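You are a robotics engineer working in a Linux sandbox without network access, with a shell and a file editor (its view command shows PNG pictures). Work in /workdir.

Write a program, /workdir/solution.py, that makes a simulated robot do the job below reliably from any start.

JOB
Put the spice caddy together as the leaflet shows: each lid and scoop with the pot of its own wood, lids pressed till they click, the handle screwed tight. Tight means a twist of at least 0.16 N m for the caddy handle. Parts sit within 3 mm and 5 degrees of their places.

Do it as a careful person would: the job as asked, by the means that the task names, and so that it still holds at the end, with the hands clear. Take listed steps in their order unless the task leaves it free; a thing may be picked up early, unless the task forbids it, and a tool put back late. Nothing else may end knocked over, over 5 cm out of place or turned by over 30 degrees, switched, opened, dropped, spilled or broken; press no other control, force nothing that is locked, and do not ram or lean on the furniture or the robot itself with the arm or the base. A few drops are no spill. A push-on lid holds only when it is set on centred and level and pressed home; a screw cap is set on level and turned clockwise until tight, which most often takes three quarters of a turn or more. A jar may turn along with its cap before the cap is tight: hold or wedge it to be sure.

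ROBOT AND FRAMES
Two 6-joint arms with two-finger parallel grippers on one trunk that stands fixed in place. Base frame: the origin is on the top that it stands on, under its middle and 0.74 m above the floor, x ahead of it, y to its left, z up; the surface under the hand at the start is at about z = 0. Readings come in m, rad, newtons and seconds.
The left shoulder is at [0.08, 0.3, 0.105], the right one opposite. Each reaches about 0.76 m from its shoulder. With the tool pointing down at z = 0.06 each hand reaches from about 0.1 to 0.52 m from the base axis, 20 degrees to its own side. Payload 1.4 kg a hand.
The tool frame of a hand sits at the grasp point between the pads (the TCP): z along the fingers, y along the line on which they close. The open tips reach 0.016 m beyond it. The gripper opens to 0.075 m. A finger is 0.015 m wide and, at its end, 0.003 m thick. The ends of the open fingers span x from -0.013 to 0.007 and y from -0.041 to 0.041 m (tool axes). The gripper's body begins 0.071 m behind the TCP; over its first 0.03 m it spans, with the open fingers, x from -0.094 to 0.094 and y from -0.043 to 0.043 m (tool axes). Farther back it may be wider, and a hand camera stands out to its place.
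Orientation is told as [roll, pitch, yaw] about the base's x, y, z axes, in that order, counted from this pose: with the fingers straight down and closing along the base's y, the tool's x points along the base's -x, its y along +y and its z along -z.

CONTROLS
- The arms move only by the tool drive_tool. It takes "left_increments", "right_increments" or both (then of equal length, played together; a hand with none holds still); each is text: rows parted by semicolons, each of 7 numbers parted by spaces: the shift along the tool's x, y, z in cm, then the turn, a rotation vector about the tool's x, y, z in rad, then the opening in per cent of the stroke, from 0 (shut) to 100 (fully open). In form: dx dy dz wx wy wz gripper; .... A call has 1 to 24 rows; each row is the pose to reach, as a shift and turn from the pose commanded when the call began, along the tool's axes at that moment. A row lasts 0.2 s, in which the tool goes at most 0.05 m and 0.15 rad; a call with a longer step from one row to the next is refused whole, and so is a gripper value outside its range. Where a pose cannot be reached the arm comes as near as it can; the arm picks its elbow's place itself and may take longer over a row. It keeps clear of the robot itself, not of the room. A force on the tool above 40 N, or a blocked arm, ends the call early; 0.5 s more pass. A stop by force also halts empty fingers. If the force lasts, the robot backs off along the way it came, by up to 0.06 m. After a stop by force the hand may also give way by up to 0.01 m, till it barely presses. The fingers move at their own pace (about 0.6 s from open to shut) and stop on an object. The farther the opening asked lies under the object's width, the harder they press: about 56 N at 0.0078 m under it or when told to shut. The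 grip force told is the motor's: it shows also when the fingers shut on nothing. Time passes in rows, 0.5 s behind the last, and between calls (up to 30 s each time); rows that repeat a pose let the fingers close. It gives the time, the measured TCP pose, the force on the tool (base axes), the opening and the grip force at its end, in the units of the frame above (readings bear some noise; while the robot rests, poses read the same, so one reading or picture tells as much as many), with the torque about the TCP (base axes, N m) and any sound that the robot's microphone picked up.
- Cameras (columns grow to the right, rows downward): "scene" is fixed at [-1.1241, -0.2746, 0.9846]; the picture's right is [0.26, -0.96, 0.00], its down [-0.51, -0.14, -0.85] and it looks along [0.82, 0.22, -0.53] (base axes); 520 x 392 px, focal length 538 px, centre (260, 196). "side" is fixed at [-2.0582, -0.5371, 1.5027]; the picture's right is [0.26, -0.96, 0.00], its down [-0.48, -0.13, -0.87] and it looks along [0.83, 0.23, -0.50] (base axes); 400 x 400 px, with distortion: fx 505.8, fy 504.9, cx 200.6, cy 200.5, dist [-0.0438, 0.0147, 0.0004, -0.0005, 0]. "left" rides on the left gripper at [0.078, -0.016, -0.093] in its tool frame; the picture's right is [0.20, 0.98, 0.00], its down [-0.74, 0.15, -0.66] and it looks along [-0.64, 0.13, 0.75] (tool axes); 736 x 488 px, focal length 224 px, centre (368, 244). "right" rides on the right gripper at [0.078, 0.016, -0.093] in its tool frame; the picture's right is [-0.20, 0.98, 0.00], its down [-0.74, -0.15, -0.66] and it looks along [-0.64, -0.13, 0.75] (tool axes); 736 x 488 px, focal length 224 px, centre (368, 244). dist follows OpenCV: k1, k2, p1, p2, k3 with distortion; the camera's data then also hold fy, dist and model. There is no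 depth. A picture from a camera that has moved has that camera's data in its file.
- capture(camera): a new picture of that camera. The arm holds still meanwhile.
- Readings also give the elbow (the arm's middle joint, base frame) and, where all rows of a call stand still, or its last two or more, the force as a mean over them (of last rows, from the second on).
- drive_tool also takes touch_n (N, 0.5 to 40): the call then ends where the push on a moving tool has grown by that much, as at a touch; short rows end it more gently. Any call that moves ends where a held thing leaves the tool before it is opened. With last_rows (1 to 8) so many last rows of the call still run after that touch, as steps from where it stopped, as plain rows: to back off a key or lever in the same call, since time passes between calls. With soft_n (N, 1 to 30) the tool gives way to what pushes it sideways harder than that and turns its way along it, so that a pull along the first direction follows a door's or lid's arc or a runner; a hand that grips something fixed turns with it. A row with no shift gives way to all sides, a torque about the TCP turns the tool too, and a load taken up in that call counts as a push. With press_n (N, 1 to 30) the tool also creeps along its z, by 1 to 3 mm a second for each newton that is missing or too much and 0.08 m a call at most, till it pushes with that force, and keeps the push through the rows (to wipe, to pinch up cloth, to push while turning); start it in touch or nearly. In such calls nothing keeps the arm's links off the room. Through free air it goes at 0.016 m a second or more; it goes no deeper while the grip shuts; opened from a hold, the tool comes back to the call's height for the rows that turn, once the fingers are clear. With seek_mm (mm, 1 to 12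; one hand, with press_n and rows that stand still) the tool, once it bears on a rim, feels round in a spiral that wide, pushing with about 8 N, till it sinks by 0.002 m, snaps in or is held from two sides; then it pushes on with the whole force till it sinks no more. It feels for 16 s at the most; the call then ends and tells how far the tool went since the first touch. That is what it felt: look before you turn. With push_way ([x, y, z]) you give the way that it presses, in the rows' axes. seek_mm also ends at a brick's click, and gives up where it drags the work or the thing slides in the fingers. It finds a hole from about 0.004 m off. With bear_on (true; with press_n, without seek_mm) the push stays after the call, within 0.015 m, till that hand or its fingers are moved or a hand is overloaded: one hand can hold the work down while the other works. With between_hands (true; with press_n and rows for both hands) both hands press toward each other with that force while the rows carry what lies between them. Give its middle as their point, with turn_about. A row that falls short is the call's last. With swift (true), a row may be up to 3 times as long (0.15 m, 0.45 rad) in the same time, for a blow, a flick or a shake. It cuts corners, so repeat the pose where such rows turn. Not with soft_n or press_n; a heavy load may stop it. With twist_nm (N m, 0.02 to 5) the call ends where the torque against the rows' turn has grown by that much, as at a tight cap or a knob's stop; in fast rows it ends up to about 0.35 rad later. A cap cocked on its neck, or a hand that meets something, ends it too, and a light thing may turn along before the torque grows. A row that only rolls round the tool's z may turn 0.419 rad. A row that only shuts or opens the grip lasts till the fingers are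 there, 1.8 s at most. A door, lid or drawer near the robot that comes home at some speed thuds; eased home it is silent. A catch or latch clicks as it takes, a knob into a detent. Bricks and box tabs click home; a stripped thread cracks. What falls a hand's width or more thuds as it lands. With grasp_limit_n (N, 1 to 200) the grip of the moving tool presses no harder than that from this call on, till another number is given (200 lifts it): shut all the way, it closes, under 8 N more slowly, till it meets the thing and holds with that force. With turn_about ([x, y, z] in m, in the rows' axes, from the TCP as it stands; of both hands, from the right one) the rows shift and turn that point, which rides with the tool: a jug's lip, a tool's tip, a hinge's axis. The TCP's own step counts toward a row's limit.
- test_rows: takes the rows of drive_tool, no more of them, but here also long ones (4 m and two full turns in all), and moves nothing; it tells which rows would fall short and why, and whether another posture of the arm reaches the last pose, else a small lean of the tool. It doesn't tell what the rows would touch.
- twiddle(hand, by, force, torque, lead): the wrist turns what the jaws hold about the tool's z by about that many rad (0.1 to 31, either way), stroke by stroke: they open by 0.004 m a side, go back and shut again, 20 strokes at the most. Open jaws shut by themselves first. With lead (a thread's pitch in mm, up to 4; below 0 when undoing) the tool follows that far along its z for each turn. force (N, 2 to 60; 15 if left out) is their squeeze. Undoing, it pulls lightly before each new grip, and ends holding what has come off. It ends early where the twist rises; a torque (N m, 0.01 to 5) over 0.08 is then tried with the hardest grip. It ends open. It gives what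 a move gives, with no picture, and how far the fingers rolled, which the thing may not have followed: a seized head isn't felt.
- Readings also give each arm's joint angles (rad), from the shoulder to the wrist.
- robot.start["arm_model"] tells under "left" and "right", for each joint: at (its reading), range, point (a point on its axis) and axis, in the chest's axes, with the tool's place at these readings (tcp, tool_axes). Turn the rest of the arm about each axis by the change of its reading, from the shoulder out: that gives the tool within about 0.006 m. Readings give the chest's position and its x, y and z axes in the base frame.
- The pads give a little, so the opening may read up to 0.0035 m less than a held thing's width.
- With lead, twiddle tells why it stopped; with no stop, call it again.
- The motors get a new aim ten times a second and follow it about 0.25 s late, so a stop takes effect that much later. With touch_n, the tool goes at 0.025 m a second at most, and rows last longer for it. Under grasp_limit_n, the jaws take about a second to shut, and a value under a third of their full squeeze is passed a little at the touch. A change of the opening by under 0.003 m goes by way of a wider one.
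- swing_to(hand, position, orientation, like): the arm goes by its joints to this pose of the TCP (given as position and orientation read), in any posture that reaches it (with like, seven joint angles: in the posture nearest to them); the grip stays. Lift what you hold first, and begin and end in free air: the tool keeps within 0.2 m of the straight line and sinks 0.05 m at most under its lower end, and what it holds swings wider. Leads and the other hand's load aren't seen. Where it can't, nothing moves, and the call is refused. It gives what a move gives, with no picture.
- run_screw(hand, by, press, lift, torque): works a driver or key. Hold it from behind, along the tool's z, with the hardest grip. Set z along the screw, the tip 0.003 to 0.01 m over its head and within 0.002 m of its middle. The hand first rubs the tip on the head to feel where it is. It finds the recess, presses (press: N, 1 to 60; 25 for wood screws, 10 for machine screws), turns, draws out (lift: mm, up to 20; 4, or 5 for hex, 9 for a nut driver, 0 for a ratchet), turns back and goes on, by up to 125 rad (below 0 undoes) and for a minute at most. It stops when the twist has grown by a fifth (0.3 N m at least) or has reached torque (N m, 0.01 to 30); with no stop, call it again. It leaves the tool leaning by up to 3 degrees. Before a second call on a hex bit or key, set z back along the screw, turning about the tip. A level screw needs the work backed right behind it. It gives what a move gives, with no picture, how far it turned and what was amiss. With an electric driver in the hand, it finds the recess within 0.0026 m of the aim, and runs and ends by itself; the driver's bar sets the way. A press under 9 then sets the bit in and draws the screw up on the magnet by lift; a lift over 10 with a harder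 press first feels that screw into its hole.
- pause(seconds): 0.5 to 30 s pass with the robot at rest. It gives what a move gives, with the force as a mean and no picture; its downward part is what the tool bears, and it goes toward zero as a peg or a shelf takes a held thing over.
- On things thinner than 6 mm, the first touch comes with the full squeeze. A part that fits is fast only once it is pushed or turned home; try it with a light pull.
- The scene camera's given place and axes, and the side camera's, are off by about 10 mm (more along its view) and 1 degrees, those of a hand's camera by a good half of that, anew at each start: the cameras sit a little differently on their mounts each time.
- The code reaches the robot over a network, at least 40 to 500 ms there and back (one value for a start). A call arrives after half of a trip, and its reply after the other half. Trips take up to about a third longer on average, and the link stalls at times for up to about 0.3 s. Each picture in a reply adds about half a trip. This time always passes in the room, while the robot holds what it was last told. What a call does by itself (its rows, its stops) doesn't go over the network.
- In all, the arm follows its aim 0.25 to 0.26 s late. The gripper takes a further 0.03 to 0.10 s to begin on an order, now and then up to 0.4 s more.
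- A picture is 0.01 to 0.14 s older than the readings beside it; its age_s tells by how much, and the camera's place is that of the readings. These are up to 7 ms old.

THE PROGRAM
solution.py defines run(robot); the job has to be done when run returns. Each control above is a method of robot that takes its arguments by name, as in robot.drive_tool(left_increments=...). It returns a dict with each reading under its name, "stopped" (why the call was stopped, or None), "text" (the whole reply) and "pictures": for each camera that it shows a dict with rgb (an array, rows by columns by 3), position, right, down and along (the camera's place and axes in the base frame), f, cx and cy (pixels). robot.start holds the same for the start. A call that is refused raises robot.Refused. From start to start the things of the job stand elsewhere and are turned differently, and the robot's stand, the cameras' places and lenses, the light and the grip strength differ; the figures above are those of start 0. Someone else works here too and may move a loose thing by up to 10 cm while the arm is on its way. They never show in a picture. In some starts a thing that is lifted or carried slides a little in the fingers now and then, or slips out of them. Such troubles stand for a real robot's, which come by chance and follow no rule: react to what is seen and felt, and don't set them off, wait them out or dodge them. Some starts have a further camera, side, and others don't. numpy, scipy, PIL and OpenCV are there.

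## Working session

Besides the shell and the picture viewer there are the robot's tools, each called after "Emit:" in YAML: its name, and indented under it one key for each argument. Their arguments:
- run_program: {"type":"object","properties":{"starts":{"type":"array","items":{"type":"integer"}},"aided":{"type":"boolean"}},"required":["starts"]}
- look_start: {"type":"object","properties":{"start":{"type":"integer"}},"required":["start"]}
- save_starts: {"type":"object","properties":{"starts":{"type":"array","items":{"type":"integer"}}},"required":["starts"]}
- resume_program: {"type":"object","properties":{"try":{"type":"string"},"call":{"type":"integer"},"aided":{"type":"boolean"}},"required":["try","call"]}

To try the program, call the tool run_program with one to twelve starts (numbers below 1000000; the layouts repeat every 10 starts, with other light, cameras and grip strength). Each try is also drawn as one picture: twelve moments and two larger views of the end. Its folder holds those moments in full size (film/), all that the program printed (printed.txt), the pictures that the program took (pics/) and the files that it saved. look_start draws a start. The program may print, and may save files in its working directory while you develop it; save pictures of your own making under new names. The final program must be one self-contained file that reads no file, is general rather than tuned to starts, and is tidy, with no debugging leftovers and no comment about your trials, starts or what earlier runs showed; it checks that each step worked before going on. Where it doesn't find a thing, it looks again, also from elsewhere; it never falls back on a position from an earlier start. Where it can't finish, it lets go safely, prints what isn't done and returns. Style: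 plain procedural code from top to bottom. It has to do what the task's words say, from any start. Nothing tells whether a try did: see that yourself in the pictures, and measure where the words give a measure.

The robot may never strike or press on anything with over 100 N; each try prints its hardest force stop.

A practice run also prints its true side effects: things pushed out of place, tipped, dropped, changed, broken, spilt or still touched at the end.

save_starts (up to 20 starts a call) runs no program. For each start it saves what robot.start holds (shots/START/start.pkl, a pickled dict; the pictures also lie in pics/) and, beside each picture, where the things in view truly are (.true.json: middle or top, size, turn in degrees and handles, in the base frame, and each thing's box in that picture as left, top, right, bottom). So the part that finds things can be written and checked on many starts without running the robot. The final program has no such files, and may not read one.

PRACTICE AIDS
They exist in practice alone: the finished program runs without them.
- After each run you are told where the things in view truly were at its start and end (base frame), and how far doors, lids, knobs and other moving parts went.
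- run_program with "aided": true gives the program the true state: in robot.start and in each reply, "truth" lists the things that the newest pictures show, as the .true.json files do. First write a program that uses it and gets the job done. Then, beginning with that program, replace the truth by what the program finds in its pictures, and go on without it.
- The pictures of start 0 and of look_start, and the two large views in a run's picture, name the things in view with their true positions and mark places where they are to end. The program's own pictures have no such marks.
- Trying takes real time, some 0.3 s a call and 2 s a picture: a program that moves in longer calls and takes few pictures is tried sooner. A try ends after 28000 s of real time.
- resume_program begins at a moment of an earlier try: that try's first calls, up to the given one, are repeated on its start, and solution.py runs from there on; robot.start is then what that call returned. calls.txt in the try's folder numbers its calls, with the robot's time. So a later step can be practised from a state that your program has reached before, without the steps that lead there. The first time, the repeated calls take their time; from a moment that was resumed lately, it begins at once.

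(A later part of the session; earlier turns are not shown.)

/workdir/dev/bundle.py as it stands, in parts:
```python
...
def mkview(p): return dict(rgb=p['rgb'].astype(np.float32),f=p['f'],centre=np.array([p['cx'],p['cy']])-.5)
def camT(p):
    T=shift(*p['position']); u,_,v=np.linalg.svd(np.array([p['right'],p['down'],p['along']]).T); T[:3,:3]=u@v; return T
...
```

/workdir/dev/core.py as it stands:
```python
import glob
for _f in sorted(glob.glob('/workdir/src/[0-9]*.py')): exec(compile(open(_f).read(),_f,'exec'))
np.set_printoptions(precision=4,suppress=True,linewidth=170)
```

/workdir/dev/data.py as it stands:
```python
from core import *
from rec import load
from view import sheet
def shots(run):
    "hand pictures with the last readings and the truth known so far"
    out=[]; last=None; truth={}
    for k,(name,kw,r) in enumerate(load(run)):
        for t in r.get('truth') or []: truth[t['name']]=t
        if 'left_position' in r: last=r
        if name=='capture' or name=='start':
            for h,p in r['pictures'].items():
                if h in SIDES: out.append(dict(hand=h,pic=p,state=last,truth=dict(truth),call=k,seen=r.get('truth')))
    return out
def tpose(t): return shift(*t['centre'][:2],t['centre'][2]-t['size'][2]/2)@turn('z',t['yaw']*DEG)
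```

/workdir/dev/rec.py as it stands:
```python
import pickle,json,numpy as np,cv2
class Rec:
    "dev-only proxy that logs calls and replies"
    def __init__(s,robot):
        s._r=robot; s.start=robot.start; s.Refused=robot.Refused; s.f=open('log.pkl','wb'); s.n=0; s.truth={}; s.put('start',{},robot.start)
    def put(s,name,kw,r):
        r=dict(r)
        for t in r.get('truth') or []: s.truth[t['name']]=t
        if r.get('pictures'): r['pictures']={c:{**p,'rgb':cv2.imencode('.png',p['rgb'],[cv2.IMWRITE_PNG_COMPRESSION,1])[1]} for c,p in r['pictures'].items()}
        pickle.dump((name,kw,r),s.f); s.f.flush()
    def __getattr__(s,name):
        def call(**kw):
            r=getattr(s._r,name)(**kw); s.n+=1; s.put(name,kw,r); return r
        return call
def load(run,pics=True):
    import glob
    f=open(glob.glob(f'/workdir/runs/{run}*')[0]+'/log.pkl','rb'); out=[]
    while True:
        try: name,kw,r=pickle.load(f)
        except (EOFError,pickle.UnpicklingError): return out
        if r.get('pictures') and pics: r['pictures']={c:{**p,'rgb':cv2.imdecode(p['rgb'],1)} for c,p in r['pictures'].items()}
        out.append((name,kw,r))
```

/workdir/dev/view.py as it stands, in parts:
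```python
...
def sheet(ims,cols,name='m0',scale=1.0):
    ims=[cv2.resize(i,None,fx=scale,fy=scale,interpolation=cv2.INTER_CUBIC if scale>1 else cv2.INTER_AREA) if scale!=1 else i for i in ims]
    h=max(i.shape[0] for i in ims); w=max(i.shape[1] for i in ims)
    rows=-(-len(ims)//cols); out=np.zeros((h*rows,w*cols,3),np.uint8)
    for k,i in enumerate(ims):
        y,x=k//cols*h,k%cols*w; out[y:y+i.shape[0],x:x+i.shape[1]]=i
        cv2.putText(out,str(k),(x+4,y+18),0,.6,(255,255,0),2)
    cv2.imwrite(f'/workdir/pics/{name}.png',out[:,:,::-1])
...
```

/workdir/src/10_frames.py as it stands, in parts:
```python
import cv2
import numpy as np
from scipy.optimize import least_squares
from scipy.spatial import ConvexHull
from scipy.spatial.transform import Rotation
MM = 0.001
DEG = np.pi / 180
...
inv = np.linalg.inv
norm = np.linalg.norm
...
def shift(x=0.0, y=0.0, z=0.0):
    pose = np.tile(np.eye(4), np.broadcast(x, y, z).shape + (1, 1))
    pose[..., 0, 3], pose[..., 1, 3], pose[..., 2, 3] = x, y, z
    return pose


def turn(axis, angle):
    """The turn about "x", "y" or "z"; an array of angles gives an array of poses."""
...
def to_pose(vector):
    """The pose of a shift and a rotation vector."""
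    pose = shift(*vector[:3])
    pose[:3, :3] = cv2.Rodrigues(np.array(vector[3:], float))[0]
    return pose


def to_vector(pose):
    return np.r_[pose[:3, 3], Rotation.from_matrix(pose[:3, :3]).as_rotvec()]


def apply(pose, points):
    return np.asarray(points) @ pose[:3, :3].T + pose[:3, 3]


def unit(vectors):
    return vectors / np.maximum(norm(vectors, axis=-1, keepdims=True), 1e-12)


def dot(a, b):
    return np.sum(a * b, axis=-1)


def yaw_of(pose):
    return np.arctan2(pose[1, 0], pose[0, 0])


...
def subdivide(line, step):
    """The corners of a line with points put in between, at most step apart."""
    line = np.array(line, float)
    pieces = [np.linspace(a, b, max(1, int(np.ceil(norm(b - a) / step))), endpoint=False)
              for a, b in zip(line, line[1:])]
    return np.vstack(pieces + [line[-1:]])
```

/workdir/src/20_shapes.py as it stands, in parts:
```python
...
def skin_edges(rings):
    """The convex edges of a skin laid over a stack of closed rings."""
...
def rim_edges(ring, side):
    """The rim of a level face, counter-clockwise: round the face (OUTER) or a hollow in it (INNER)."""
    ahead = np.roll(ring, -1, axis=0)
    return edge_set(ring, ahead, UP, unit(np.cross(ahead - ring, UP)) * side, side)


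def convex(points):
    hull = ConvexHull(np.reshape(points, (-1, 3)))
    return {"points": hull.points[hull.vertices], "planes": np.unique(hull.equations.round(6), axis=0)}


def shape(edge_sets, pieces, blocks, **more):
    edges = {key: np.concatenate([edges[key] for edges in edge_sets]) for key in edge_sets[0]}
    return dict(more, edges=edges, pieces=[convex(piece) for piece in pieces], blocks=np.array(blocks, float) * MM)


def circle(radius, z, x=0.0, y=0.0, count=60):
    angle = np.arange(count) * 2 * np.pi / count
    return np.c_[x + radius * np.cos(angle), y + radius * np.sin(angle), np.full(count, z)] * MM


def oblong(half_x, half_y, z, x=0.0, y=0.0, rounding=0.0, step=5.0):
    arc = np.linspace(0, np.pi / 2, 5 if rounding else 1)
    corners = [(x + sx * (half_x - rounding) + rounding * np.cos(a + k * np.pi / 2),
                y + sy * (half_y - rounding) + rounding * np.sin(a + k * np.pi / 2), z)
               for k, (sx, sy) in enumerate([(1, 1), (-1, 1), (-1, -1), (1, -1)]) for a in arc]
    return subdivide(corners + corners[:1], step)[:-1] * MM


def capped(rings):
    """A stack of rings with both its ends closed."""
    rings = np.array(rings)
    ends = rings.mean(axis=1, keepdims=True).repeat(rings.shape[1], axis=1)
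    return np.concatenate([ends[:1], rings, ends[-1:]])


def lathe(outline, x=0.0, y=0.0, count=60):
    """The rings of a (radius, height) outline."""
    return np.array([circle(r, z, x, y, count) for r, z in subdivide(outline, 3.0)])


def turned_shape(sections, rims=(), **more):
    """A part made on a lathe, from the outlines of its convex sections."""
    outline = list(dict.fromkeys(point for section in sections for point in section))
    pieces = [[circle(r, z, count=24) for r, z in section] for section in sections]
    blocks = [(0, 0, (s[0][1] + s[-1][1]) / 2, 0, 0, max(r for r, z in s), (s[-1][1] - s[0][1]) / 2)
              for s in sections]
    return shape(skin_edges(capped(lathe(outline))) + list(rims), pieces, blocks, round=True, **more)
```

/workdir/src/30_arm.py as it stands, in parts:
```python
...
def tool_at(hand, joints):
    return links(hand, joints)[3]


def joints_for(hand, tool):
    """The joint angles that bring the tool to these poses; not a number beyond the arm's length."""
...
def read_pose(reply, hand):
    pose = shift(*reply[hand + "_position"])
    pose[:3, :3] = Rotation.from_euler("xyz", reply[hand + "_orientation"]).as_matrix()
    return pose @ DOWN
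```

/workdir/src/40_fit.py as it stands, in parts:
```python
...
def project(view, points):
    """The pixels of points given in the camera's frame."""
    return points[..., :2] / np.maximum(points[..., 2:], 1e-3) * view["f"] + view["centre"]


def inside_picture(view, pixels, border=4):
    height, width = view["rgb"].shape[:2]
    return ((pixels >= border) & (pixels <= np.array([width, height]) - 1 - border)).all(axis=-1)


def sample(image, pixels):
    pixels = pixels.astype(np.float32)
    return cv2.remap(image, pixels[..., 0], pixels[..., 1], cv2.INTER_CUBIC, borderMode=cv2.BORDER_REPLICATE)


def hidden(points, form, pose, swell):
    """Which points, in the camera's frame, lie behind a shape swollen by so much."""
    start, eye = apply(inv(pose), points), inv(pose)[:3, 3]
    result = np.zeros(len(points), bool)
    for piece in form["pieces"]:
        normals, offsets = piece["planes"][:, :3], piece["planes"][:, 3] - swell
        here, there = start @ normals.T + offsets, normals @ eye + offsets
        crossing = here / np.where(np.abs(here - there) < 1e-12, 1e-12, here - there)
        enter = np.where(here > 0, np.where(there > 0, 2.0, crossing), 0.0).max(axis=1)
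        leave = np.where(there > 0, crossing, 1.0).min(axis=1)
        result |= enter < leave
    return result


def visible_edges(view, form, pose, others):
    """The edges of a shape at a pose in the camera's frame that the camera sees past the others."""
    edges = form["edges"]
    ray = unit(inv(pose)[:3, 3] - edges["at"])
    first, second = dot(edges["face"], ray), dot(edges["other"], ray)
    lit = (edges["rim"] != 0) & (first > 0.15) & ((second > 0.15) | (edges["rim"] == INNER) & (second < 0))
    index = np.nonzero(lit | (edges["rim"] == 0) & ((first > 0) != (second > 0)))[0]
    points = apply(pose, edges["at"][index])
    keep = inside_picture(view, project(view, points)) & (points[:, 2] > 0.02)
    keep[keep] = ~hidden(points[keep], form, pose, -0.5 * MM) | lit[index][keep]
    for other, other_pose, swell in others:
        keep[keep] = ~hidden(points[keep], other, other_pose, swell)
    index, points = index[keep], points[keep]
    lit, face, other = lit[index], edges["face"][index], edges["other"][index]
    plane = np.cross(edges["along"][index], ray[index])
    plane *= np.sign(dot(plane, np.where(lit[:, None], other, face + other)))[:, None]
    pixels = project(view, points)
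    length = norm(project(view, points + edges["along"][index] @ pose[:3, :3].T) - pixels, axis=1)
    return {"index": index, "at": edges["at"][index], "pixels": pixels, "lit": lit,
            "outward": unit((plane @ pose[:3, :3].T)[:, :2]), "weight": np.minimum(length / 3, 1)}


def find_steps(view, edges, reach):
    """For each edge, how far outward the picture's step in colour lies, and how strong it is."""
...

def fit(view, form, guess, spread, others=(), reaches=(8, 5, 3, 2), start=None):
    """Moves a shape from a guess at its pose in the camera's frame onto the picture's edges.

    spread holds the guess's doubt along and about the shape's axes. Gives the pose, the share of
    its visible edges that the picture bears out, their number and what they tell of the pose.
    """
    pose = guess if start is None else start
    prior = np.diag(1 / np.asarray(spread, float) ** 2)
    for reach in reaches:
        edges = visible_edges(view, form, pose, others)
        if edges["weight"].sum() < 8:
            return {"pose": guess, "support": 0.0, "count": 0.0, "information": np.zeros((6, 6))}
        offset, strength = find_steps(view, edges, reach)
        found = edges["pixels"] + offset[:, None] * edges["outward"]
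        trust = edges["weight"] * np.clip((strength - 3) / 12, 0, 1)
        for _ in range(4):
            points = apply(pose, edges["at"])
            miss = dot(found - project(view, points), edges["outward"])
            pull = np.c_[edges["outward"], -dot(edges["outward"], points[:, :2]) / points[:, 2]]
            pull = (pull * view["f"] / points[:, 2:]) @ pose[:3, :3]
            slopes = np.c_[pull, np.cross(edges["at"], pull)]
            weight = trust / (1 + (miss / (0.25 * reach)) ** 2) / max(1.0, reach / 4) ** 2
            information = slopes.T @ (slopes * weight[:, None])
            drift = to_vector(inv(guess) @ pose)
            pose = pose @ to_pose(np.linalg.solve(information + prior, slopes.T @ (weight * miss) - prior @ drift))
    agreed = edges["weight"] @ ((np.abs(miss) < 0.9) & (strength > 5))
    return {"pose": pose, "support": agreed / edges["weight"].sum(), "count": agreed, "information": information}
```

View /workdir/pics/m0.png

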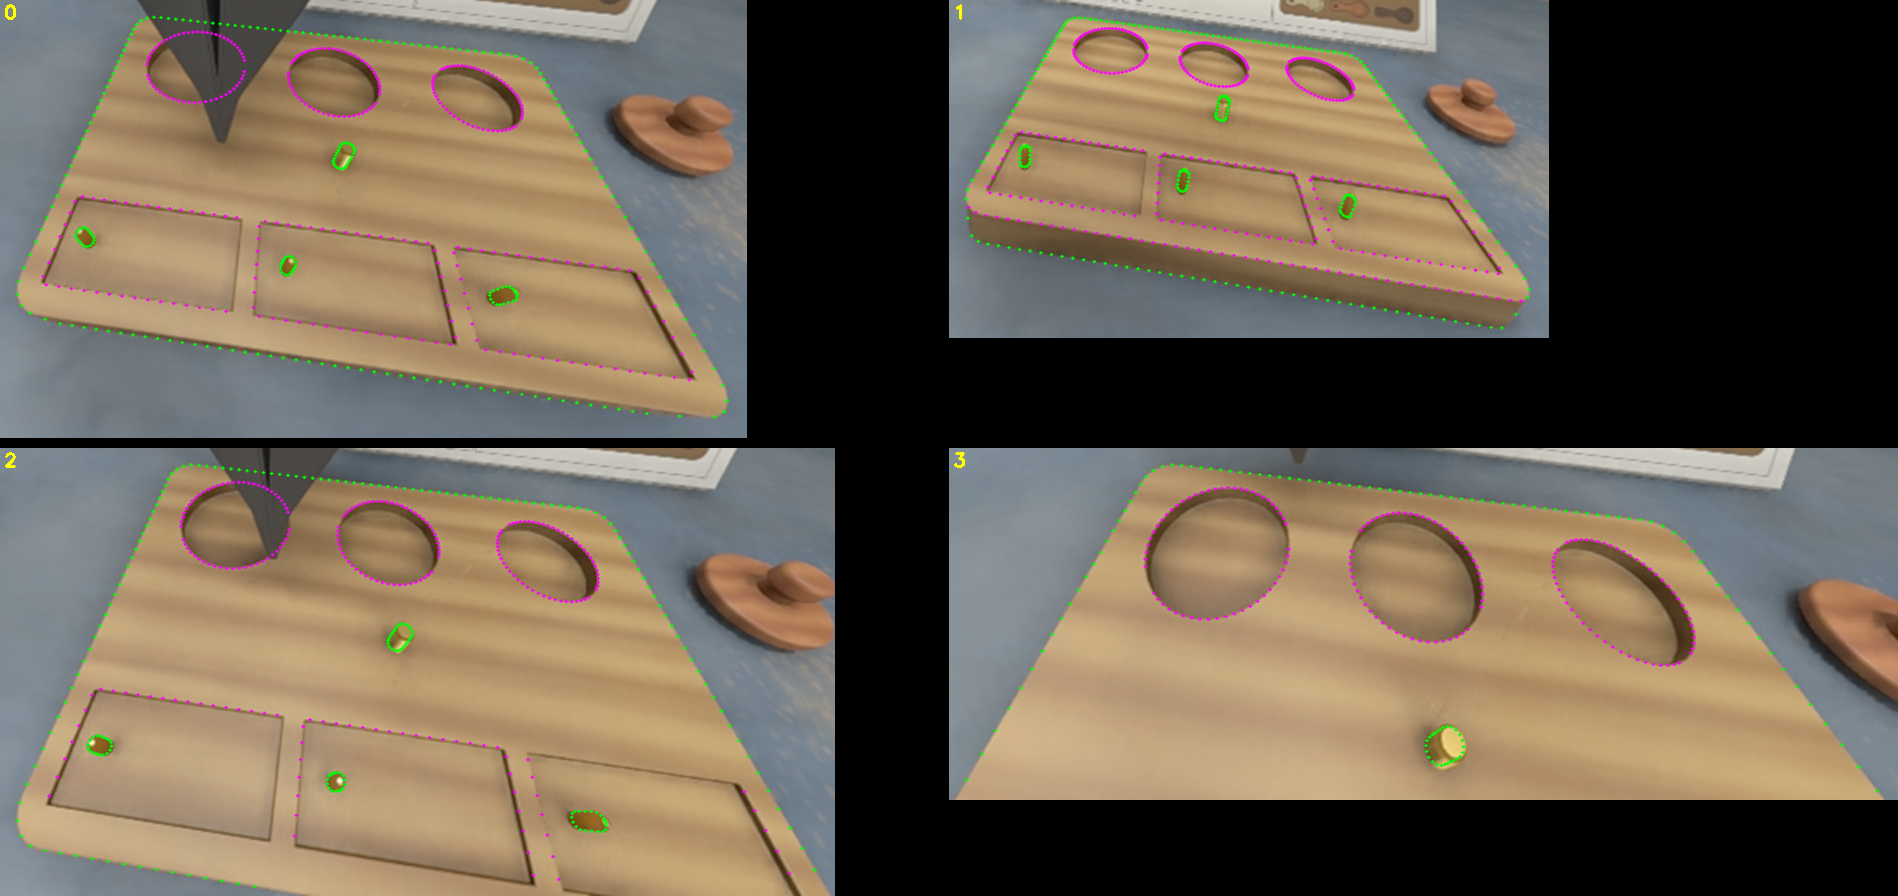

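```bash
cd /workdir; cat > src/25_things.py <<'E'


def pot_shape(r):
    return turned_shape([[(r - 1.5, 0), (r, 1.5), (r, 49.7), (r - 0.3, 50)]],
                        [rim_edges(circle(r - 5.1, 50), INNER)], kind="pot")


def lid_shape(r):
    return turned_shape([[(r - 5.2, 0), (r - 5, 4.5)], [(r - 0.5, 4.5), (r, 5), (r, 10.7), (r - 2, 12.7)],
                         [(6.8, 12.7), (6.8, 19.3)], [(6.8, 19.3), (9.2, 22.1), (9.2, 30), (6.7, 32)]], kind="lid")


def handle_shape():
    return turned_shape([[(12.4, 0), (13, 0.6), (13, 17.3), (7.9, 29.6)], [(7.9, 29.6), (7.4, 74.9)],
                         [(7.4, 74.9), (9.9, 83.3)], [(9.9, 83.3), (16, 90.2), (16, 104.3), (14.5, 106.9), (5.8, 112)]],
                        kind="handle")


def scoop_shape():
    cuts = subdivide([(-34.5, 2.6, 2.2, 8.1), (-33.7, 5, 1.1, 9.2), (-31, 8.4, 0.6, 9.7), (-26, 9, 0.6, 10.3),
                      (-20, 8.1, 0.6, 11), (-12, 6.3, 0.7, 12), (-4, 5.2, 0.5, 13), (1, 5.6, 0.4, 13.7),
                      (5, 8, 0.3, 14.2), (10, 12.1, 2.9, 14), (15, 14.2, 7.2, 14)], 2.5)
    stem = np.array([oblong(half, (top - foot) / 2, x, y=(top + foot) / 2, rounding=1.2, step=99)[:, [2, 0, 1]]
                     for x, half, foot, top in cuts])
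    bowl = lathe([(4.6, 0), (8.5, 2), (11.2, 5), (14.2, 10), (15, 12), (15, 13.5), (13.7, 14)], 19.5, count=48)
    bowl_edges = [{key: value[edges["at"][:, 0] > 8 * MM] for key, value in edges.items()}
                  for edges in skin_edges(capped(bowl))]
    rims = [rim_edges(circle(12, 14, 19.5, count=36), INNER), rim_edges(circle(4.5, 10.2, PEG_X, count=16), INNER)]
    pieces = [stem[cuts[:, 0] <= -4], stem[(cuts[:, 0] >= -4) & (cuts[:, 0] <= 2)], stem[cuts[:, 0] >= 1], bowl[:, ::2]]
    blocks = [(-24.5, 0, 5.5, 1, 0, 9, 5.5), (-7, 0, 6.5, 10, 0, 6, 6.5), (19.5, 0, 7, 0, 0, 15, 7)]
    return shape(skin_edges(capped(stem)[:-1]) + bowl_edges + rims, pieces, blocks, round=False, kind="scoop")


def board_shape():
    slab = capped([oblong(125, 84.6, z, rounding=11.8) for z in (1.1, BOARD_TOP)])
    edges, pieces = skin_edges(slab) + [rim_edges(slab[2], OUTER)], [slab]
    blocks = [(0, 0, 10, 113, 72.6, 12, 10), (0, STUD_Y, 27, 0, 0, 4, 7)]
    for radius, x in WOODS.values():
        peg = capped(lathe([(2.4, BOARD_TOP), (2.4, 28.6), (1.4, 30)], x + PEG_X, SLOT_Y, 12))
        edges += skin_edges(peg) + [rim_edges(circle(radius + 0.6, BOARD_TOP, x, SOCKET_Y), INNER),
                                    rim_edges(oblong(36.3, 17.3, BOARD_TOP, x, SLOT_Y), INNER)]
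        pieces.append(peg)
        blocks.append((x + PEG_X, SLOT_Y, 25, 0, 0, 2.4, 5))
    pieces.append(lathe([(4, BOARD_TOP), (4, 34)], 0, STUD_Y, 12))
    return shape(edges, pieces, blocks, round=False, kind="board")


def fingers_shape(opening):
    """The fingers in the tool's frame, and the gripper's body as far as it hides things."""
    cuts = subdivide([(-40, 5.9, -55.8, 2.7, 19.3), (-11.7, 5.9, -29.9, 0.9, 7.5), (3.7, 5.8, -16, 0, 4.9),
                      (15.5, 5.7, -5, 0, 2.8)], 3.0)
    edges, pieces = [], [[oblong(53, 64, z, -41) for z in (-55, -75)], [oblong(55, 45, z, -41) for z in (-75, -150)]]
    for side in (1, -1):
        rings = np.array([[(front, inner, z), (front, outer, z), (rear, min(outer, inner + 3), z), (rear, inner, z)]
                          for z, front, rear, inner, outer in np.vstack([[-62, 5.9, -76, 4, 28.5], cuts])])
        rings = (rings[:, ::side] * MM + [0, opening / 2, 0]) * [1, side, 1]
        edges += skin_edges(capped(rings[1:])[1:])
        pieces += [rings[rings[:, 0, 2] < -11 * MM], rings[rings[:, 0, 2] > -12 * MM]]
    return shape(edges, pieces, [])


BOARD_TOP, SOCKET_Y, STUD_Y, SLOT_Y, PEG_X = 20.0, 46.3, -7.5, -57.6, -24.5
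WOODS = {"ash": (28.0, -80.0), "cherry": (25.5, 0.0), "walnut": (23.0, 80.0)}

# The parts in the leaflet's order, with their places in the board's frame.
SHAPES = {"handle": handle_shape()}
PLACES = {"handle": shift(0, STUD_Y * MM, BOARD_TOP * MM)}
for kind, make, y, z in (("pot", pot_shape, SOCKET_Y, 12), ("lid", lid_shape, SOCKET_Y, 57.5),
                         ("scoop", lambda radius: scoop_shape(), SLOT_Y, 18)):
    for wood, (radius, x) in WOODS.items():
        SHAPES[f"{wood} {kind}"], PLACES[f"{wood} {kind}"] = make(radius), shift(x * MM, y * MM, z * MM)
SHAPES["board"] = board_shape()
E
cat >> src/40_fit.py <<'E'


def silhouette(view, form, pose):
    """The pixels that a shape covers."""
    mask = np.zeros(view["rgb"].shape[:2], np.uint8)
    for piece in form["pieces"]:
        points = apply(pose, piece["points"])
        if (points[:, 2] > 0.01).any():
            corners = np.clip(project(view, points), -2e4, 2e4) * 16
            cv2.fillConvexPoly(mask, cv2.convexHull(corners.astype(np.int32)), 1, cv2.LINE_8, 4)
    return mask > 0
E
cd dev; cat >> data.py <<'E'
NAMES={'caddy board':'board','caddy handle':'handle','scoop rest':'rest','leaflet':'leaflet'}
for w in ('ash','cherry','walnut'): NAMES.update({w+' spice pot':w+' pot',w+' pot lid':w+' lid',w+' spice scoop':w+' scoop'})
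E
cat > col0.py <<'E'
from bundle import *
rows={}; creep=[]
for s in range(20,30):
    S=shots(f'006_start{s}')
    for x in S[2:]:
        h=x['hand']; v=mkview(x['pic']); C=camT(x['pic']); creep.append(np.r_[SIDES[h],to_vector(inv(read_pose(x['state'],h))@C)])
        if x['state'][h+'_opening']<.07: continue
        body=np.median(v['rgb'][400:470,330:400].reshape(-1,3),0); rows.setdefault('body',[]).append(np.r_[s,SIDES[h],body,body])
        hand=fingers_shape(.075); Mh=inv(C)@read_pose(x['state'],h); hm=cv2.dilate(silhouette(v,hand,Mh).astype(np.uint8),np.ones((25,25)))>0
        px=v['rgb'][~hm]; w=(px[:,0]-px[:,2])/(px[:,0]+px[:,2]+1); tab=px[w<(body[0]-body[2])/(body[0]+body[2])-.04]
        if len(tab)<5000: continue
        tab=np.median(tab,0); rows.setdefault('table',[]).append(np.r_[s,SIDES[h],tab,tab])
        for t in x['seen']:
            n=NAMES.get(t['name'])
            if n not in SHAPES or t['tilt']: continue
            M=inv(C)@tpose(t); u=np.array([(t['box'][0]+t['box'][2])/2,(t['box'][1]+t['box'][3])/2])
            if norm(M[:3,3])>.55 or not inside_picture(v,u,25) or hm[int(u[1]),int(u[0])]: continue
            c=apply(M,[0,0,t['size'][2]/2]); M0=shift(*(np.r_[(u-v['centre'])/v['f'],1]*c[2]-c))@M
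            r=fit(v,SHAPES[n],M0,[.01,.01,.01,.03,.03,.05 if n=='board' or 'scoop' in n else 1e-4],reaches=(6,4,3,2))
            if r['support']<.75: continue
            m=cv2.erode(silhouette(v,SHAPES[n],r['pose']).astype(np.uint8),np.ones((3,3)))>0
            if (m&~hm).sum()>20: rows.setdefault(n,[]).append(np.r_[s,SIDES[h],np.median(v['rgb'][m&~hm],0),tab])
creep=np.array(creep)
for sd in (1,-1): print(creep[creep[:,0]==sd,1:].mean(0).round(5),creep[creep[:,0]==sd,1:].std(0))
q=lambda a:' '.join('%5.2f'%x for x in np.percentile(a,[0,5,50,95,100]))
for n,R in sorted(rows.items()):
    R=np.array(R); c=R[:,2:5]; t=R[:,5:]; L=np.log(c/t)
    print('%-13s'%n,len(R),'warm',q((c[:,0]-c[:,2])/(c[:,0]+c[:,2])),'| lum',q(L[:,1] if n not in('body','table') else c[:,1]/100),'| rg',q(L[:,0]-L[:,1]),'| gb',q(L[:,1]-L[:,2]))
E
export OMP_NUM_THREADS=1 OPENBLAS_NUM_THREADS=1; time python col0.py
```

```text
Traceback (most recent call last):
  File "/workdir/dev/col0.py", line 16, in <module>
    M=inv(C)@tpose(t); u=np.array([(t['box'][0]+t['box'][2])/2,(t['box'][1]+t['box'][3])/2])
                                    ~^^^^^^^
KeyError: 'box'

real	0m2.361s
user	0m0.748s
sys	0m0.199s
```

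```bash
cd /workdir/dev; python - <<'E'
from data import *
S=shots('006_start20'); print(S[3]['seen'][:2])
E
sed -i "s/M=inv(C)@tpose(t); u=.*/M=inv(C)@tpose(t); u=project(v,M[:3,3])/; s/c=apply(M,\[0,0,t\['size'\]\[2\]\/2\]); M0=.*/M0=M/; s/r=fit(v,SHAPES\[n\],M0,.*/r=max((fit(v,SHAPES[n],M0,[.02,.02,.01,.03,.03,.05 if n=='board' or 'scoop' in n else 1e-4],reaches=(9,6,4,3,2),start=M0@shift(dx,dy)) for dx,dy in ((0,0),(.015,0),(-.015,0),(0,.015),(0,-.015))),key=lambda r:r['support'])/" col0.py
export OMP_NUM_THREADS=1 OPENBLAS_NUM_THREADS=1; time python col0.py
```

```text
[{'name': 'caddy board', 'centre': [0.321, 0.187, 0.017], 'size': [0.25, 0.169, 0.034], 'yaw': 35.0, 'tilt': 0, 'foot_top_z': [0.0, 0.034]}, {'name': 'ash spice pot', 'centre': [0.747, 0.225, 0.025], 'size': [0.056, 0.056, 0.05], 'yaw': 57.0, 'tilt': 0, 'foot_top_z': [0.0, 0.05]}]
[ 0.0773 -0.016  -0.0939 -0.5993 -0.4883  1.3037] [0.0002 0.0002 0.0002 0.001  0.0012 0.001 ]
[ 0.0775  0.0158 -0.0938 -0.5148 -0.6326  1.6898] [0.0006 0.0006 0.0003 0.0011 0.0012 0.0012]
ash lid       14 warm  0.12  0.13  0.19  0.25  0.26 | lum  0.39  0.41  0.53  0.60  0.61 | rg  0.17  0.19  0.26  0.27  0.27 | gb  0.33  0.34  0.39  0.43  0.43
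ash pot       12 warm  0.18  0.19  0.21  0.25  0.26 | lum -0.38 -0.30 -0.15 -0.03  0.04 | rg  0.26  0.26  0.28  0.31  0.31 | gb  0.40  0.40  0.43  0.46  0.47
ash scoop     20 warm  0.15  0.16  0.18  0.25  0.27 | lum  0.32  0.34  0.40  0.47  0.49 | rg  0.22  0.22  0.26  0.28  0.30 | gb  0.34  0.34  0.37  0.41  0.43
board         18 warm  0.27  0.28  0.34  0.39  0.41 | lum  0.10  0.10  0.19  0.26  0.26 | rg  0.38  0.38  0.40  0.44  0.45 | gb  0.48  0.51  0.58  0.62  0.62
body          100 warm -0.05 -0.03  0.02  0.11  0.16 | lum  0.18  0.22  0.32  0.47  0.56 | rg  0.00  0.00  0.00  0.00  0.00 | gb  0.00  0.00  0.00  0.00  0.00
cherry lid    22 warm  0.36  0.37  0.42  0.46  0.46 | lum -0.22 -0.22 -0.13 -0.01  0.06 | rg  0.59  0.59  0.63  0.67  0.68 | gb  0.46  0.49  0.54  0.57  0.59
cherry pot    15 warm  0.29  0.31  0.42  0.50  0.52 | lum -0.96 -0.91 -0.75 -0.60 -0.55 | rg  0.54  0.55  0.65  0.70  0.73 | gb  0.33  0.34  0.50  0.58  0.64
cherry scoop  18 warm  0.39  0.40  0.46  0.50  0.52 | lum -0.44 -0.43 -0.16 -0.05 -0.04 | rg  0.53  0.57  0.61  0.66  0.68 | gb  0.56  0.56  0.61  0.68  0.68
handle        13 warm  0.32  0.32  0.38  0.44  0.45 | lum -0.39 -0.38 -0.30 -0.18 -0.16 | rg  0.33  0.39  0.44  0.47  0.50 | gb  0.52  0.53  0.58  0.64  0.66
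table         100 warm -0.17 -0.16 -0.13 -0.06  0.09 | lum  0.86  0.95  1.17  1.46  1.55 | rg  0.00  0.00  0.00  0.00  0.00 | gb  0.00  0.00  0.00  0.00  0.00
walnut lid    14 warm  0.14  0.15  0.20  0.25  0.25 | lum -0.63 -0.59 -0.48 -0.35 -0.34 | rg  0.32  0.32  0.38  0.42  0.43 | gb  0.24  0.25  0.31  0.35  0.35
walnut pot    21 warm  0.08  0.09  0.19  0.31  0.33 | lum -1.41 -1.28 -1.14 -0.97 -0.97 | rg  0.25  0.30  0.39  0.47  0.47 | gb  0.14  0.20  0.28  0.39  0.44
walnut scoop  17 warm  0.15  0.21  0.25  0.30  0.30 | lum -0.81 -0.72 -0.49 -0.39 -0.37 | rg  0.34  0.38  0.41  0.44  0.44 | gb  0.29  0.33  0.38  0.41  0.43
real	0m28.092s
user	0m27.190s
sys	0m0.696s
```

```bash
cd /workdir; python - <<'E'
p='/workdir/src/10_frames.py'; s=open(p).read()
s=s.replace('import cv2\nimport numpy as np\nfrom scipy.optimize import least_squares\n','from types import SimpleNamespace\n\nimport cv2\nimport numpy as np\n')
s=s.replace('''def apply(pose''','''def adjoint(pose):
    """Takes a small shift and turn from the pose's own axes into those it is given in."""
    axes = pose[:3, :3]
    return np.block([[axes, np.cross(pose[:3, 3], axes.T).T], [np.zeros((3, 3)), axes]])


def doubt(across, up, tilt, spin):
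    """The covariance of a pose."""
    return np.diag(np.square([across, across, up, tilt, tilt, spin]))


def apply(pose''')
open(p,'w').write(s)
p='/workdir/src/20_shapes.py'; s=open(p).read()
s=s.replace('''    return {"points": hull.points[hull.vertices], "planes": np.unique(hull.equations.round(6), axis=0)}
''','''    points = hull.points[hull.vertices]
    middle = (points.min(axis=0) + points.max(axis=0)) / 2
    return {"points": points, "planes": np.unique(hull.equations.round(6), axis=0),
            "middle": middle, "radius": norm(points - middle, axis=1).max()}
''')
open(p,'w').write(s)
p='/workdir/src/40_fit.py'; s=open(p).read()
a=s.index('def hidden'); b=s.index('def visible_edges')
s=s[:a]+'''def hidden(points, form, pose, swell):
    """Which points, in the camera's frame, lie behind a shape swollen by so much."""
    back = inv(pose)
    start, eye = apply(back, points), back[:3, 3]
    rays = unit(start - eye)
    result = np.zeros(len(points), bool)
    for piece in form["pieces"]:
        middle = piece["middle"] - eye
        near = middle @ middle - (rays @ middle) ** 2 < (piece["radius"] + 2 * abs(swell)) ** 2
        if near.any():
            normals, offsets = piece["planes"][:, :3], piece["planes"][:, 3] - swell
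            here, there = start[near] @ normals.T + offsets, normals @ eye + offsets
            crossing = here / np.where(np.abs(here - there) < 1e-12, 1e-12, here - there)
            enter = np.where(here > 0, np.where(there > 0, 2.0, crossing), 0.0).max(axis=1)
            result[near] |= enter < np.where(there > 0, crossing, 1.0).min(axis=1)
    return result


'''+s[b:]
a=s.index('def fit('); b=s.index('def silhouette')
s=s[:a]+'''def fit(view, form, guess, spread, others=(), reaches=(8, 5, 3, 2, 2), start=None):
    """Moves a shape from a guess at its pose in the camera's frame onto the picture's edges.

    spread is the guess's covariance. Gives the pose, the number and the share of its visible
    edges that the picture bears out, and the curvature and the pull of their misses.
    """
    pose, prior = guess if start is None else start, inv(spread)
    for reach in reaches:
        edges = visible_edges(view, form, pose, others)
        if edges["weight"].sum() < 8:
            return {"pose": guess, "support": 0.0, "count": 0.0}
        offset, strength = find_steps(view, edges, reach)
        found = edges["pixels"] + offset[:, None] * edges["outward"]
        trust = edges["weight"] * np.clip((strength - 2) / 8, 0, 1) / max(1.0, reach / 4) ** 2
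        step = np.zeros(6)
        for _ in range(4):
            pose = pose @ to_pose(step)
            points = apply(pose, edges["at"])
            miss = dot(found - project(view, points), edges["outward"])
            slopes = np.c_[edges["outward"], -dot(edges["outward"], points[:, :2]) / points[:, 2]]
            slopes = (slopes * view["f"] / points[:, 2:]) @ pose[:3, :3]
            slopes = np.c_[slopes, np.cross(edges["at"], slopes)]
            weight = trust / (1 + (miss / (0.3 * reach)) ** 2)
            curvature, pull = slopes.T @ (slopes * weight[:, None]), slopes.T @ (weight * miss)
            drift = to_vector(inv(guess) @ pose)
            step = np.linalg.solve(curvature + prior, pull - prior @ drift)
    tolerance = 0.6 + 0.25 * MM * view["f"] / points[:, 2]
    count = edges["weight"] @ ((np.abs(miss) < tolerance) & (strength > 3))
    return {"pose": pose, "support": count / edges["weight"].sum(), "count": count,
            "curvature": curvature, "pull": pull, "strain": np.sqrt(drift @ prior @ drift)}


def fit_widely(view, form, guess, spread, others=()):
    """The best of fits from several starts, as far apart as the guess's doubt asks for."""
    best = fit(view, form, guess, spread, others)
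    if best["support"] < 0.85:
        sideways = np.c_[np.eye(2), -guess[:2, 3] / guess[2, 3]] @ guess[:3, :3] @ np.eye(3, 6)
        steps = spread @ sideways.T @ inv(np.linalg.cholesky(sideways @ spread @ sideways.T)).T
        for angle in np.arange(6) * np.pi / 3:
            start = guess @ to_pose(steps @ [1.6 * np.cos(angle), 1.6 * np.sin(angle)])
            other = fit(view, form, guess, spread, others, (12, 8, 5, 3, 2, 2), start)
            if other["count"] * other["support"] > best["count"] * best["support"]:
                best = other
            if best["support"] > 0.85:
                break
    return best


'''+s[b:]
open(p,'w').write(s)
E
cat > src/50_belief.py <<'E'


# ---------------------------------------------------------------- what is known, and how well
# One Kalman filter holds each arm's joint offsets, the slack by which its tool is off besides,
# and the poses of the things.

THINGS = ["board", "leaflet", "rest", *PLACES]
STATES = {name: slice(6 * k, 6 * k + 6) for k, name in
          enumerate(["left", "right", "left slack", "right slack", *THINGS])}
OFFSET_DOUBT = np.diag(np.square(np.array([0.8, 0.8, 0.8, 2.5, 2.5, 2.5]) * DEG))
SLACK_DOUBT = doubt(0.8 * MM, 0.8 * MM, 0.25 * DEG, 0.25 * DEG)
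SHAPE_DOUBT = doubt(0.15 * MM, 0.15 * MM, 0.1 * DEG, 0.1 * DEG)


def nominal_mount(hand):
    """The hand camera's pose in the tool's frame, as drawn."""
    side = SIDES[hand]
    mount = shift(0.0774, -0.016 * side, -0.0939)
    mount[:3, :3] = np.array([[0.2028 * side, 0.9792, 0], [-0.7386, 0.153 * side, -0.6565],
                              [-0.6429, 0.1331 * side, 0.7543]]).T
    return to_pose(to_vector(mount))


def new_job(robot):
    job = SimpleNamespace(robot=robot, reply=robot.start, doubt=np.zeros((6 * len(STATES),) * 2), shapes=dict(SHAPES),
                          offsets={}, mounts={}, table_colour={}, poses={}, held={}, fitted=[])
    for hand in SIDES:
        job.offsets[hand], job.mounts[hand] = np.zeros(6), nominal_mount(hand)
        job.doubt[STATES[hand], STATES[hand]] = OFFSET_DOUBT
        believe(job, hand + " slack", np.eye(4), SLACK_DOUBT)
    return job


def believe(job, name, pose, spread):
    """Starts afresh with a thing at a pose; its spread is given in level axes."""
    turned, state = adjoint(shift(*-pose[:3, 3]) @ pose), STATES[name]
    job.poses[name] = pose
    job.doubt[state, :] = job.doubt[:, state] = 0
    job.doubt[state, state] = turned.T @ spread @ turned


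def read_joints(job, hand):
    return joints_for(hand, read_pose(job.reply, hand))


def true_tool(job, hand, joints=None):
    """Where the tool truly is at these joint readings, or now."""
    joints = read_joints(job, hand) if joints is None else joints
    return tool_at(hand, joints + job.offsets[hand]) @ job.poses[hand + " slack"]


def camera_of(job, view):
    return true_tool(job, view["hand"], view["joints"]) @ job.mounts[view["hand"]]


def expect(job, view, name):
    """A thing's pose in the camera's frame, and how that changes with the filter's states."""
    hand = view["hand"]
    tools = true_tool(job, hand, view["joints"] + np.vstack([np.zeros(6), 1e-5 * np.eye(6)]))
    lever = -adjoint(inv(job.poses[name]) @ tools[0])
    slopes = np.zeros((6, len(job.doubt)))
    slopes[:, STATES[name]], slopes[:, STATES[hand + " slack"]] = np.eye(6), lever
    slopes[:, STATES[hand]] = lever @ np.array([to_vector(inv(tools[0]) @ tool) / 1e-5 for tool in tools[1:]]).T
    return inv(tools[0] @ job.mounts[hand]) @ job.poses[name], slopes


def learn(job, view, name, seen):
    """Takes a fit of a thing into the filter."""
    taken = np.zeros(len(job.doubt))
    for _ in range(3):
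        pose, slopes = expect(job, view, name)
        spread = slopes @ job.doubt @ slopes.T + SHAPE_DOUBT
        gain = job.doubt @ slopes.T @ inv(np.eye(6) + seen["curvature"] @ spread)
        miss = to_vector(inv(seen["pose"]) @ pose) - slopes @ taken
        step = gain @ (seen["pull"] - seen["curvature"] @ miss) - taken
        for hand in SIDES:
            job.offsets[hand] = job.offsets[hand] + step[STATES[hand]]
        for other, pose in job.poses.items():
            job.poses[other] = pose @ to_pose(step[STATES[other]])
        taken += step
    job.doubt = job.doubt - gain @ seen["curvature"] @ slopes @ job.doubt
    job.doubt = (job.doubt + job.doubt.T) / 2


def standing(job):
    """The things that stand somewhere, and are known to."""
    return [name for name in THINGS if name in job.poses]


def in_the_way(job, view, but=None):
    """What may hide a thing from the camera: shapes, their poses in its frame and their margins."""
    hand, back = view["hand"], inv(camera_of(job, view))
    others = [(view["fingers"], inv(job.mounts[hand]), 1.2 * MM)]
    others += [(job.shapes[name], back @ job.poses[name], 0.0 if name in ("board", "rest") else 2 * MM)
               for name in standing(job) if name != but]
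    if hand in job.held and job.held[hand]["name"] != but:
        held = job.held[hand]
        others.append((job.shapes[held["name"]], inv(job.mounts[hand]) @ held["pose"], 1.5 * MM))
    return others


def sight(job, view, name, least=0.7):
    """Looks for a thing where it is expected and learns from it. None means that it is out of view."""
    pose, slopes = expect(job, view, name)
    others = in_the_way(job, view, name)
    if visible_edges(view, job.shapes[name], pose, others)["weight"].sum() < 15:
        return None
    seen = fit_widely(view, job.shapes[name], pose, slopes @ job.doubt @ slopes.T + SHAPE_DOUBT, others)
    found = seen["support"] >= least and seen["strain"] < 5
    if found:
        learn(job, view, name, seen)
    return found


def make_view(job, hand, picture):
    camera = shift(*picture["position"])
    camera[:3, :3] = np.array([picture["right"], picture["down"], picture["along"]]).T
    return {"hand": hand, "rgb": picture["rgb"].astype(np.float32), "f": picture["f"],
            "centre": np.array([picture["cx"], picture["cy"]]) - 0.5,
            "joints": joints_for(hand, to_pose(to_vector(camera)) @ inv(nominal_mount(hand))),
            "fingers": fingers_shape(min(job.reply[hand + "_opening"], STROKE))}


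def attend(job, view):
    """Turns to a picture: the slack at the one before says nothing of this one's."""
    believe(job, view["hand"] + " slack", np.eye(4), SLACK_DOUBT)


def measure_mount(job, hand, views):
    """Finds where the camera sits on the hand from the fingers in its pictures."""
    guess = inv(nominal_mount(hand))
    spread = adjoint(inv(guess)) @ doubt(4 * MM, 7 * MM, 0.35 * DEG, 0.35 * DEG) @ adjoint(inv(guess)).T
    fits = sorted((fit_widely(view, view["fingers"], guess, spread) for view in views), key=lambda seen: -seen["count"])
    best = [to_vector(inv(guess) @ seen["pose"]) for seen in fits[:3]]
    job.mounts[hand] = inv(guess @ to_pose(np.median(best, axis=0)))
    return fits[0]["support"] > 0.7
E
cat > src/60_find.py <<'E'


# ---------------------------------------------------------------- finding things anew

CELL = 5 * MM
CELLS = np.stack(np.meshgrid(np.arange(-0.3, 1.0, CELL), np.arange(-0.6, 0.95, CELL), indexing="ij"), axis=-1)


def ground_pixels(job, view, height):
    """The pixels at which the table's cells show, raised to a height, and how well each is seen."""
    points = apply(inv(camera_of(job, view)), np.dstack([CELLS, np.full(CELLS.shape[:2], height)]))
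    pixels = project(view, points)
    blind = silhouette(view, view["fingers"], inv(job.mounts[view["hand"]])).astype(np.float32)
    seen = inside_picture(view, pixels) & (sample(cv2.dilate(blind, np.ones((7, 7))), pixels) < 0.5)
    return pixels, seen / dot(points, points) ** 2


def from_above(job, views, paint, height=0.0):
    """A map of the table, painted with a measure taken of each picture; zero where nothing is seen."""
    total, weights = 0.0, 1e-9
    for view in views:
        pixels, weight = ground_pixels(job, view, height)
        total, weights = total + weight * sample(paint(job, view), pixels), weights + weight
    return (total / weights).astype(np.float32)


def measure_table_colour(job, hand, views):
    middle = (np.abs(CELLS - [0.3, 0]) < [0.2, 0.3]).all(axis=-1)
    colours = []
    for view in views:
        pixels, weight = ground_pixels(job, view, 0.0)
        colours.append(sample(view["rgb"], pixels)[middle & (weight > 0)])
    colours = np.concatenate(colours) + 4
    warmth = colours[:, 0] / colours[:, 2]
    job.table_colour[hand] = np.median(colours[warmth <= np.median(warmth)], axis=0)


def tints(job, view):
    """How much lighter, warmer and redder than the table each pixel is."""
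    colours = np.log((cv2.GaussianBlur(view["rgb"], (0, 0), 0.7) + 4) / job.table_colour[view["hand"]])
    red, green, blue = np.moveaxis(colours.astype(np.float32), -1, 0)
    return green, red - blue, red - green


def ramp(values, low, high):
    return np.clip((values - low) / (high - low), 0, 1)


def woodenness(job, view):
    return 2 * ramp(tints(job, view)[1], 0.3, 0.5) - 1


def oakness(job, view):
    light, warm, _ = tints(job, view)
    return 2 * ramp(warm, 0.55, 0.8) * ramp(light, -0.7, -0.4) - 1


def dark_woodenness(job, view):
    light, warm, _ = tints(job, view)
    return 2 * ramp(warm, 0.3, 0.5) * ramp(light, -0.2, -0.5) - 1


def tableness(job, view):
    light, warm, red = tints(job, view)
    return 2 * ramp(np.abs(warm), 0.25, 0.15) * ramp(np.abs(red), 0.16, 0.1) * ramp(np.abs(light + 0.2), 0.75, 0.6) - 1


def paperness(job, view):
    light, warm, _ = tints(job, view)
    return ramp(light, 0.15, 0.4) * ramp(warm, 0.65, 0.5) * ramp(warm, 0.1, 0.2) - np.maximum(tableness(job, view), 0)


def match_flat(chart, patches, yaws, count):
    """The poses at which a pattern of oblongs (x, y, half length, half width, worth) suits a map best."""
    x, y = np.meshgrid(*[np.arange(-55, 56) * CELL] * 2, indexing="ij")
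    scores = []
    for yaw in yaws:
        u, v = x * np.cos(yaw) + y * np.sin(yaw), y * np.cos(yaw) - x * np.sin(yaw)
        pattern = sum(worth * ramp(np.abs(u - px), a + CELL / 2, a - CELL / 2) * ramp(np.abs(v - py), b + CELL / 2, b - CELL / 2)
                      for px, py, a, b, worth in np.array(patches) * [MM, MM, MM, MM, 1])
        scores.append(cv2.filter2D(chart, -1, pattern.astype(np.float32), borderType=cv2.BORDER_CONSTANT))
    scores, which, poses = np.max(scores, axis=0), np.argmax(scores, axis=0), []
    for _ in range(count):
        cell = np.unravel_index(np.argmax(scores), scores.shape)
        poses.append(shift(*CELLS[cell]) @ turn("z", yaws[which[cell]]))
        scores[norm(CELLS - CELLS[cell], axis=-1) < 0.05] = -np.inf
    return poses


def adopt(job, views, name, poses, spread, least=0.7):
    """Tries a thing at several poses, and keeps the one that the pictures bear out best."""
    trials = []
    for pose in poses:
        believe(job, name, pose, spread)
        for view in views:
            guess, slopes = expect(job, view, name)
            seen = fit(view, job.shapes[name], guess, slopes @ job.doubt @ slopes.T + SHAPE_DOUBT,
                       in_the_way(job, view, name), (16, 12, 8, 5, 3, 2, 2))
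            if seen["support"] >= least:
                trials.append((seen["count"] * seen["support"] ** 4, pose, view, seen))
    job.poses.pop(name, None)
    if trials:
        _, pose, view, seen = max(trials, key=lambda trial: trial[0])
        believe(job, name, pose, spread)
        attend(job, view)
        learn(job, view, name, seen)
    return bool(trials)


def on_table(across, spin=1e-4):
    return doubt(across, 0.3 * MM, 0.2 * DEG, spin)


def find_board(job, views):
    chart = from_above(job, views, oakness, BOARD_TOP * MM)
    poses = match_flat(chart, [(0, 0, 125, 85, 2), (0, 0, 150, 110, -1)], np.arange(0, 180, 4) * DEG, 2)
    return adopt(job, views, "board", [pose @ turn("z", half) for pose in poses for half in (0, np.pi)],
                 on_table(0.02, 6 * DEG))
E
cd dev; cat > surv.py <<'E'
from data import *
import time,sys
class R: pass
def load_survey(s):
    S=shots(f'006_start{s}'); r=R(); r.start=S[0]['state']; job=new_job(r); views=[]
    for x in S:
        job.reply=x['state']
        if x['state'][x['hand']+'_opening']>.07: views.append(make_view(job,x['hand'],x['pic']))
    truth={NAMES[n]:t for n,t in S[-1]['truth'].items() if n in NAMES}
    return job,views,truth
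def err(job,truth,n):
    t=truth[n]; P=job.poses[n]; c=apply(P,[0,0,t['size'][2]/2])
    return ((c-t['centre'])*1000).round(1), round((np.degrees(yaw_of(P))-t['yaw']+180)%360-180,1)
def base(s):
    job,views,truth=load_survey(s)
    for h in SIDES:
        V=[v for v in views if v['hand']==h]; assert measure_mount(job,h,V); measure_table_colour(job,h,V)
    ok=find_board(job,[v for v in views if v['hand']=='left']); res=[]
    for v in views: attend(job,v); res.append(sight(job,v,'board'))
    return job,views,truth,res
if __name__=='__main__':
    ims=[]
    for s in range(20,30):
        t0=time.time(); job,views,truth,res=base(s)
        print(s,''.join({None:'.',True:'+',False:'-'}[r if r is None else bool(r)] for r in res),err(job,truth,'board'),*[(job.offsets[h]/DEG).round(1) for h in SIDES],round(time.time()-t0,1))
        if s in(20,24,29): ims+=[np.dstack([(127+127*from_above(job,views,p,z)[::-1,::-1]).clip(0,255).astype(np.uint8)]*3) for p,z in((paperness,0),(dark_woodenness,.012),(tableness,0),(woodenness,.012))]
    sheet(ims,4,scale=1.5)
E
export OMP_NUM_THREADS=1 OPENBLAS_NUM_THREADS=1; time python surv.py
```

```text
20 .+.++++..+++ (array([-6.4,  3.1, -0.1]), np.float64(1.0)) [-0.9  0.4 -0.5  2.1 -0.5  1.1] [ 1.1  0.1 -0.3 -0.5 -0.4  0.6] 2.9
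21 .+.+++++.+++ (array([-4.5,  2.3, -0. ]), np.float64(0.6)) [-0.6  0.2 -0.2  1.6 -1.  -1.8] [ 0.3 -0.2 -0.5  0.4 -0.2  1.5] 3.1
22 .+..+++..+++ (array([-2.2, -6.8,  0.1]), np.float64(-2.5)) [ 2.   0.6 -0.9 -0.3 -0.3 -0.5] [-1.5  0.4  0.7  4.3  0.9  2.9] 2.6
23 ++.+++++++++ (array([ 4.6, -8.9, -0. ]), np.float64(-1.6)) [ 0.9  0.4 -1.2 -1.  -1.8 -4.1] [-1.8 -0.1 -0.3  3.4 -0.3  2.6] 3.4
24 .+.+++++-+-+ (array([-2., -2., -0.]), np.float64(-0.8)) [-0.4 -0.3 -0.4  0.6 -2.6 -4.2] [ 0.4  0.4 -0.3  1.3  1.3 -1.3] 2.7
25 .+.+++++-+++ (array([ 0.8, -4.7, -0.2]), np.float64(-1.6)) [ 1.4  0.3 -1.1 -0.1  1.1 -1.4] [-0.3  0.6 -0.6  1.5 -0.6 -3.7] 4.0
26 .+..+++..+++ (array([-4.7, -5.6,  0. ]), np.float64(-2.1)) [ 2.3  0.1 -0.4  0.6  0.6 -0.9] [-1.1  0.8  0.5  4.  -0.1 -4.2] 3.1
27 .+.+++++.-++ (array([ 1.7, -1.1,  0. ]), np.float64(0.3)) [-0.2 -0.3 -0.  -0.3 -1.  -1. ] [ 1.3 -0.5 -0.7 -0.5  2.  -1.8] 3.6
28 ++.++++.++++ (array([ 1.6, -3.9, -0.1]), np.float64(-0.5)) [ 0.7  0.1 -0.7 -0.4  0.  -0.8] [ 0.2 -0.1 -0.4  0.5  0.9 -0.6] 3.6
29 .+..+++..+++ (array([-8. , -3.3, -0. ]), np.float64(-0.7)) [ 0.4  0.7 -0.4  1.5 -1.3 -1.2] [-0.6  0.3  0.5  2.3 -0.9 -3. ] 2.5
real	0m35.958s
user	0m29.866s
sys	0m5.430s
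```

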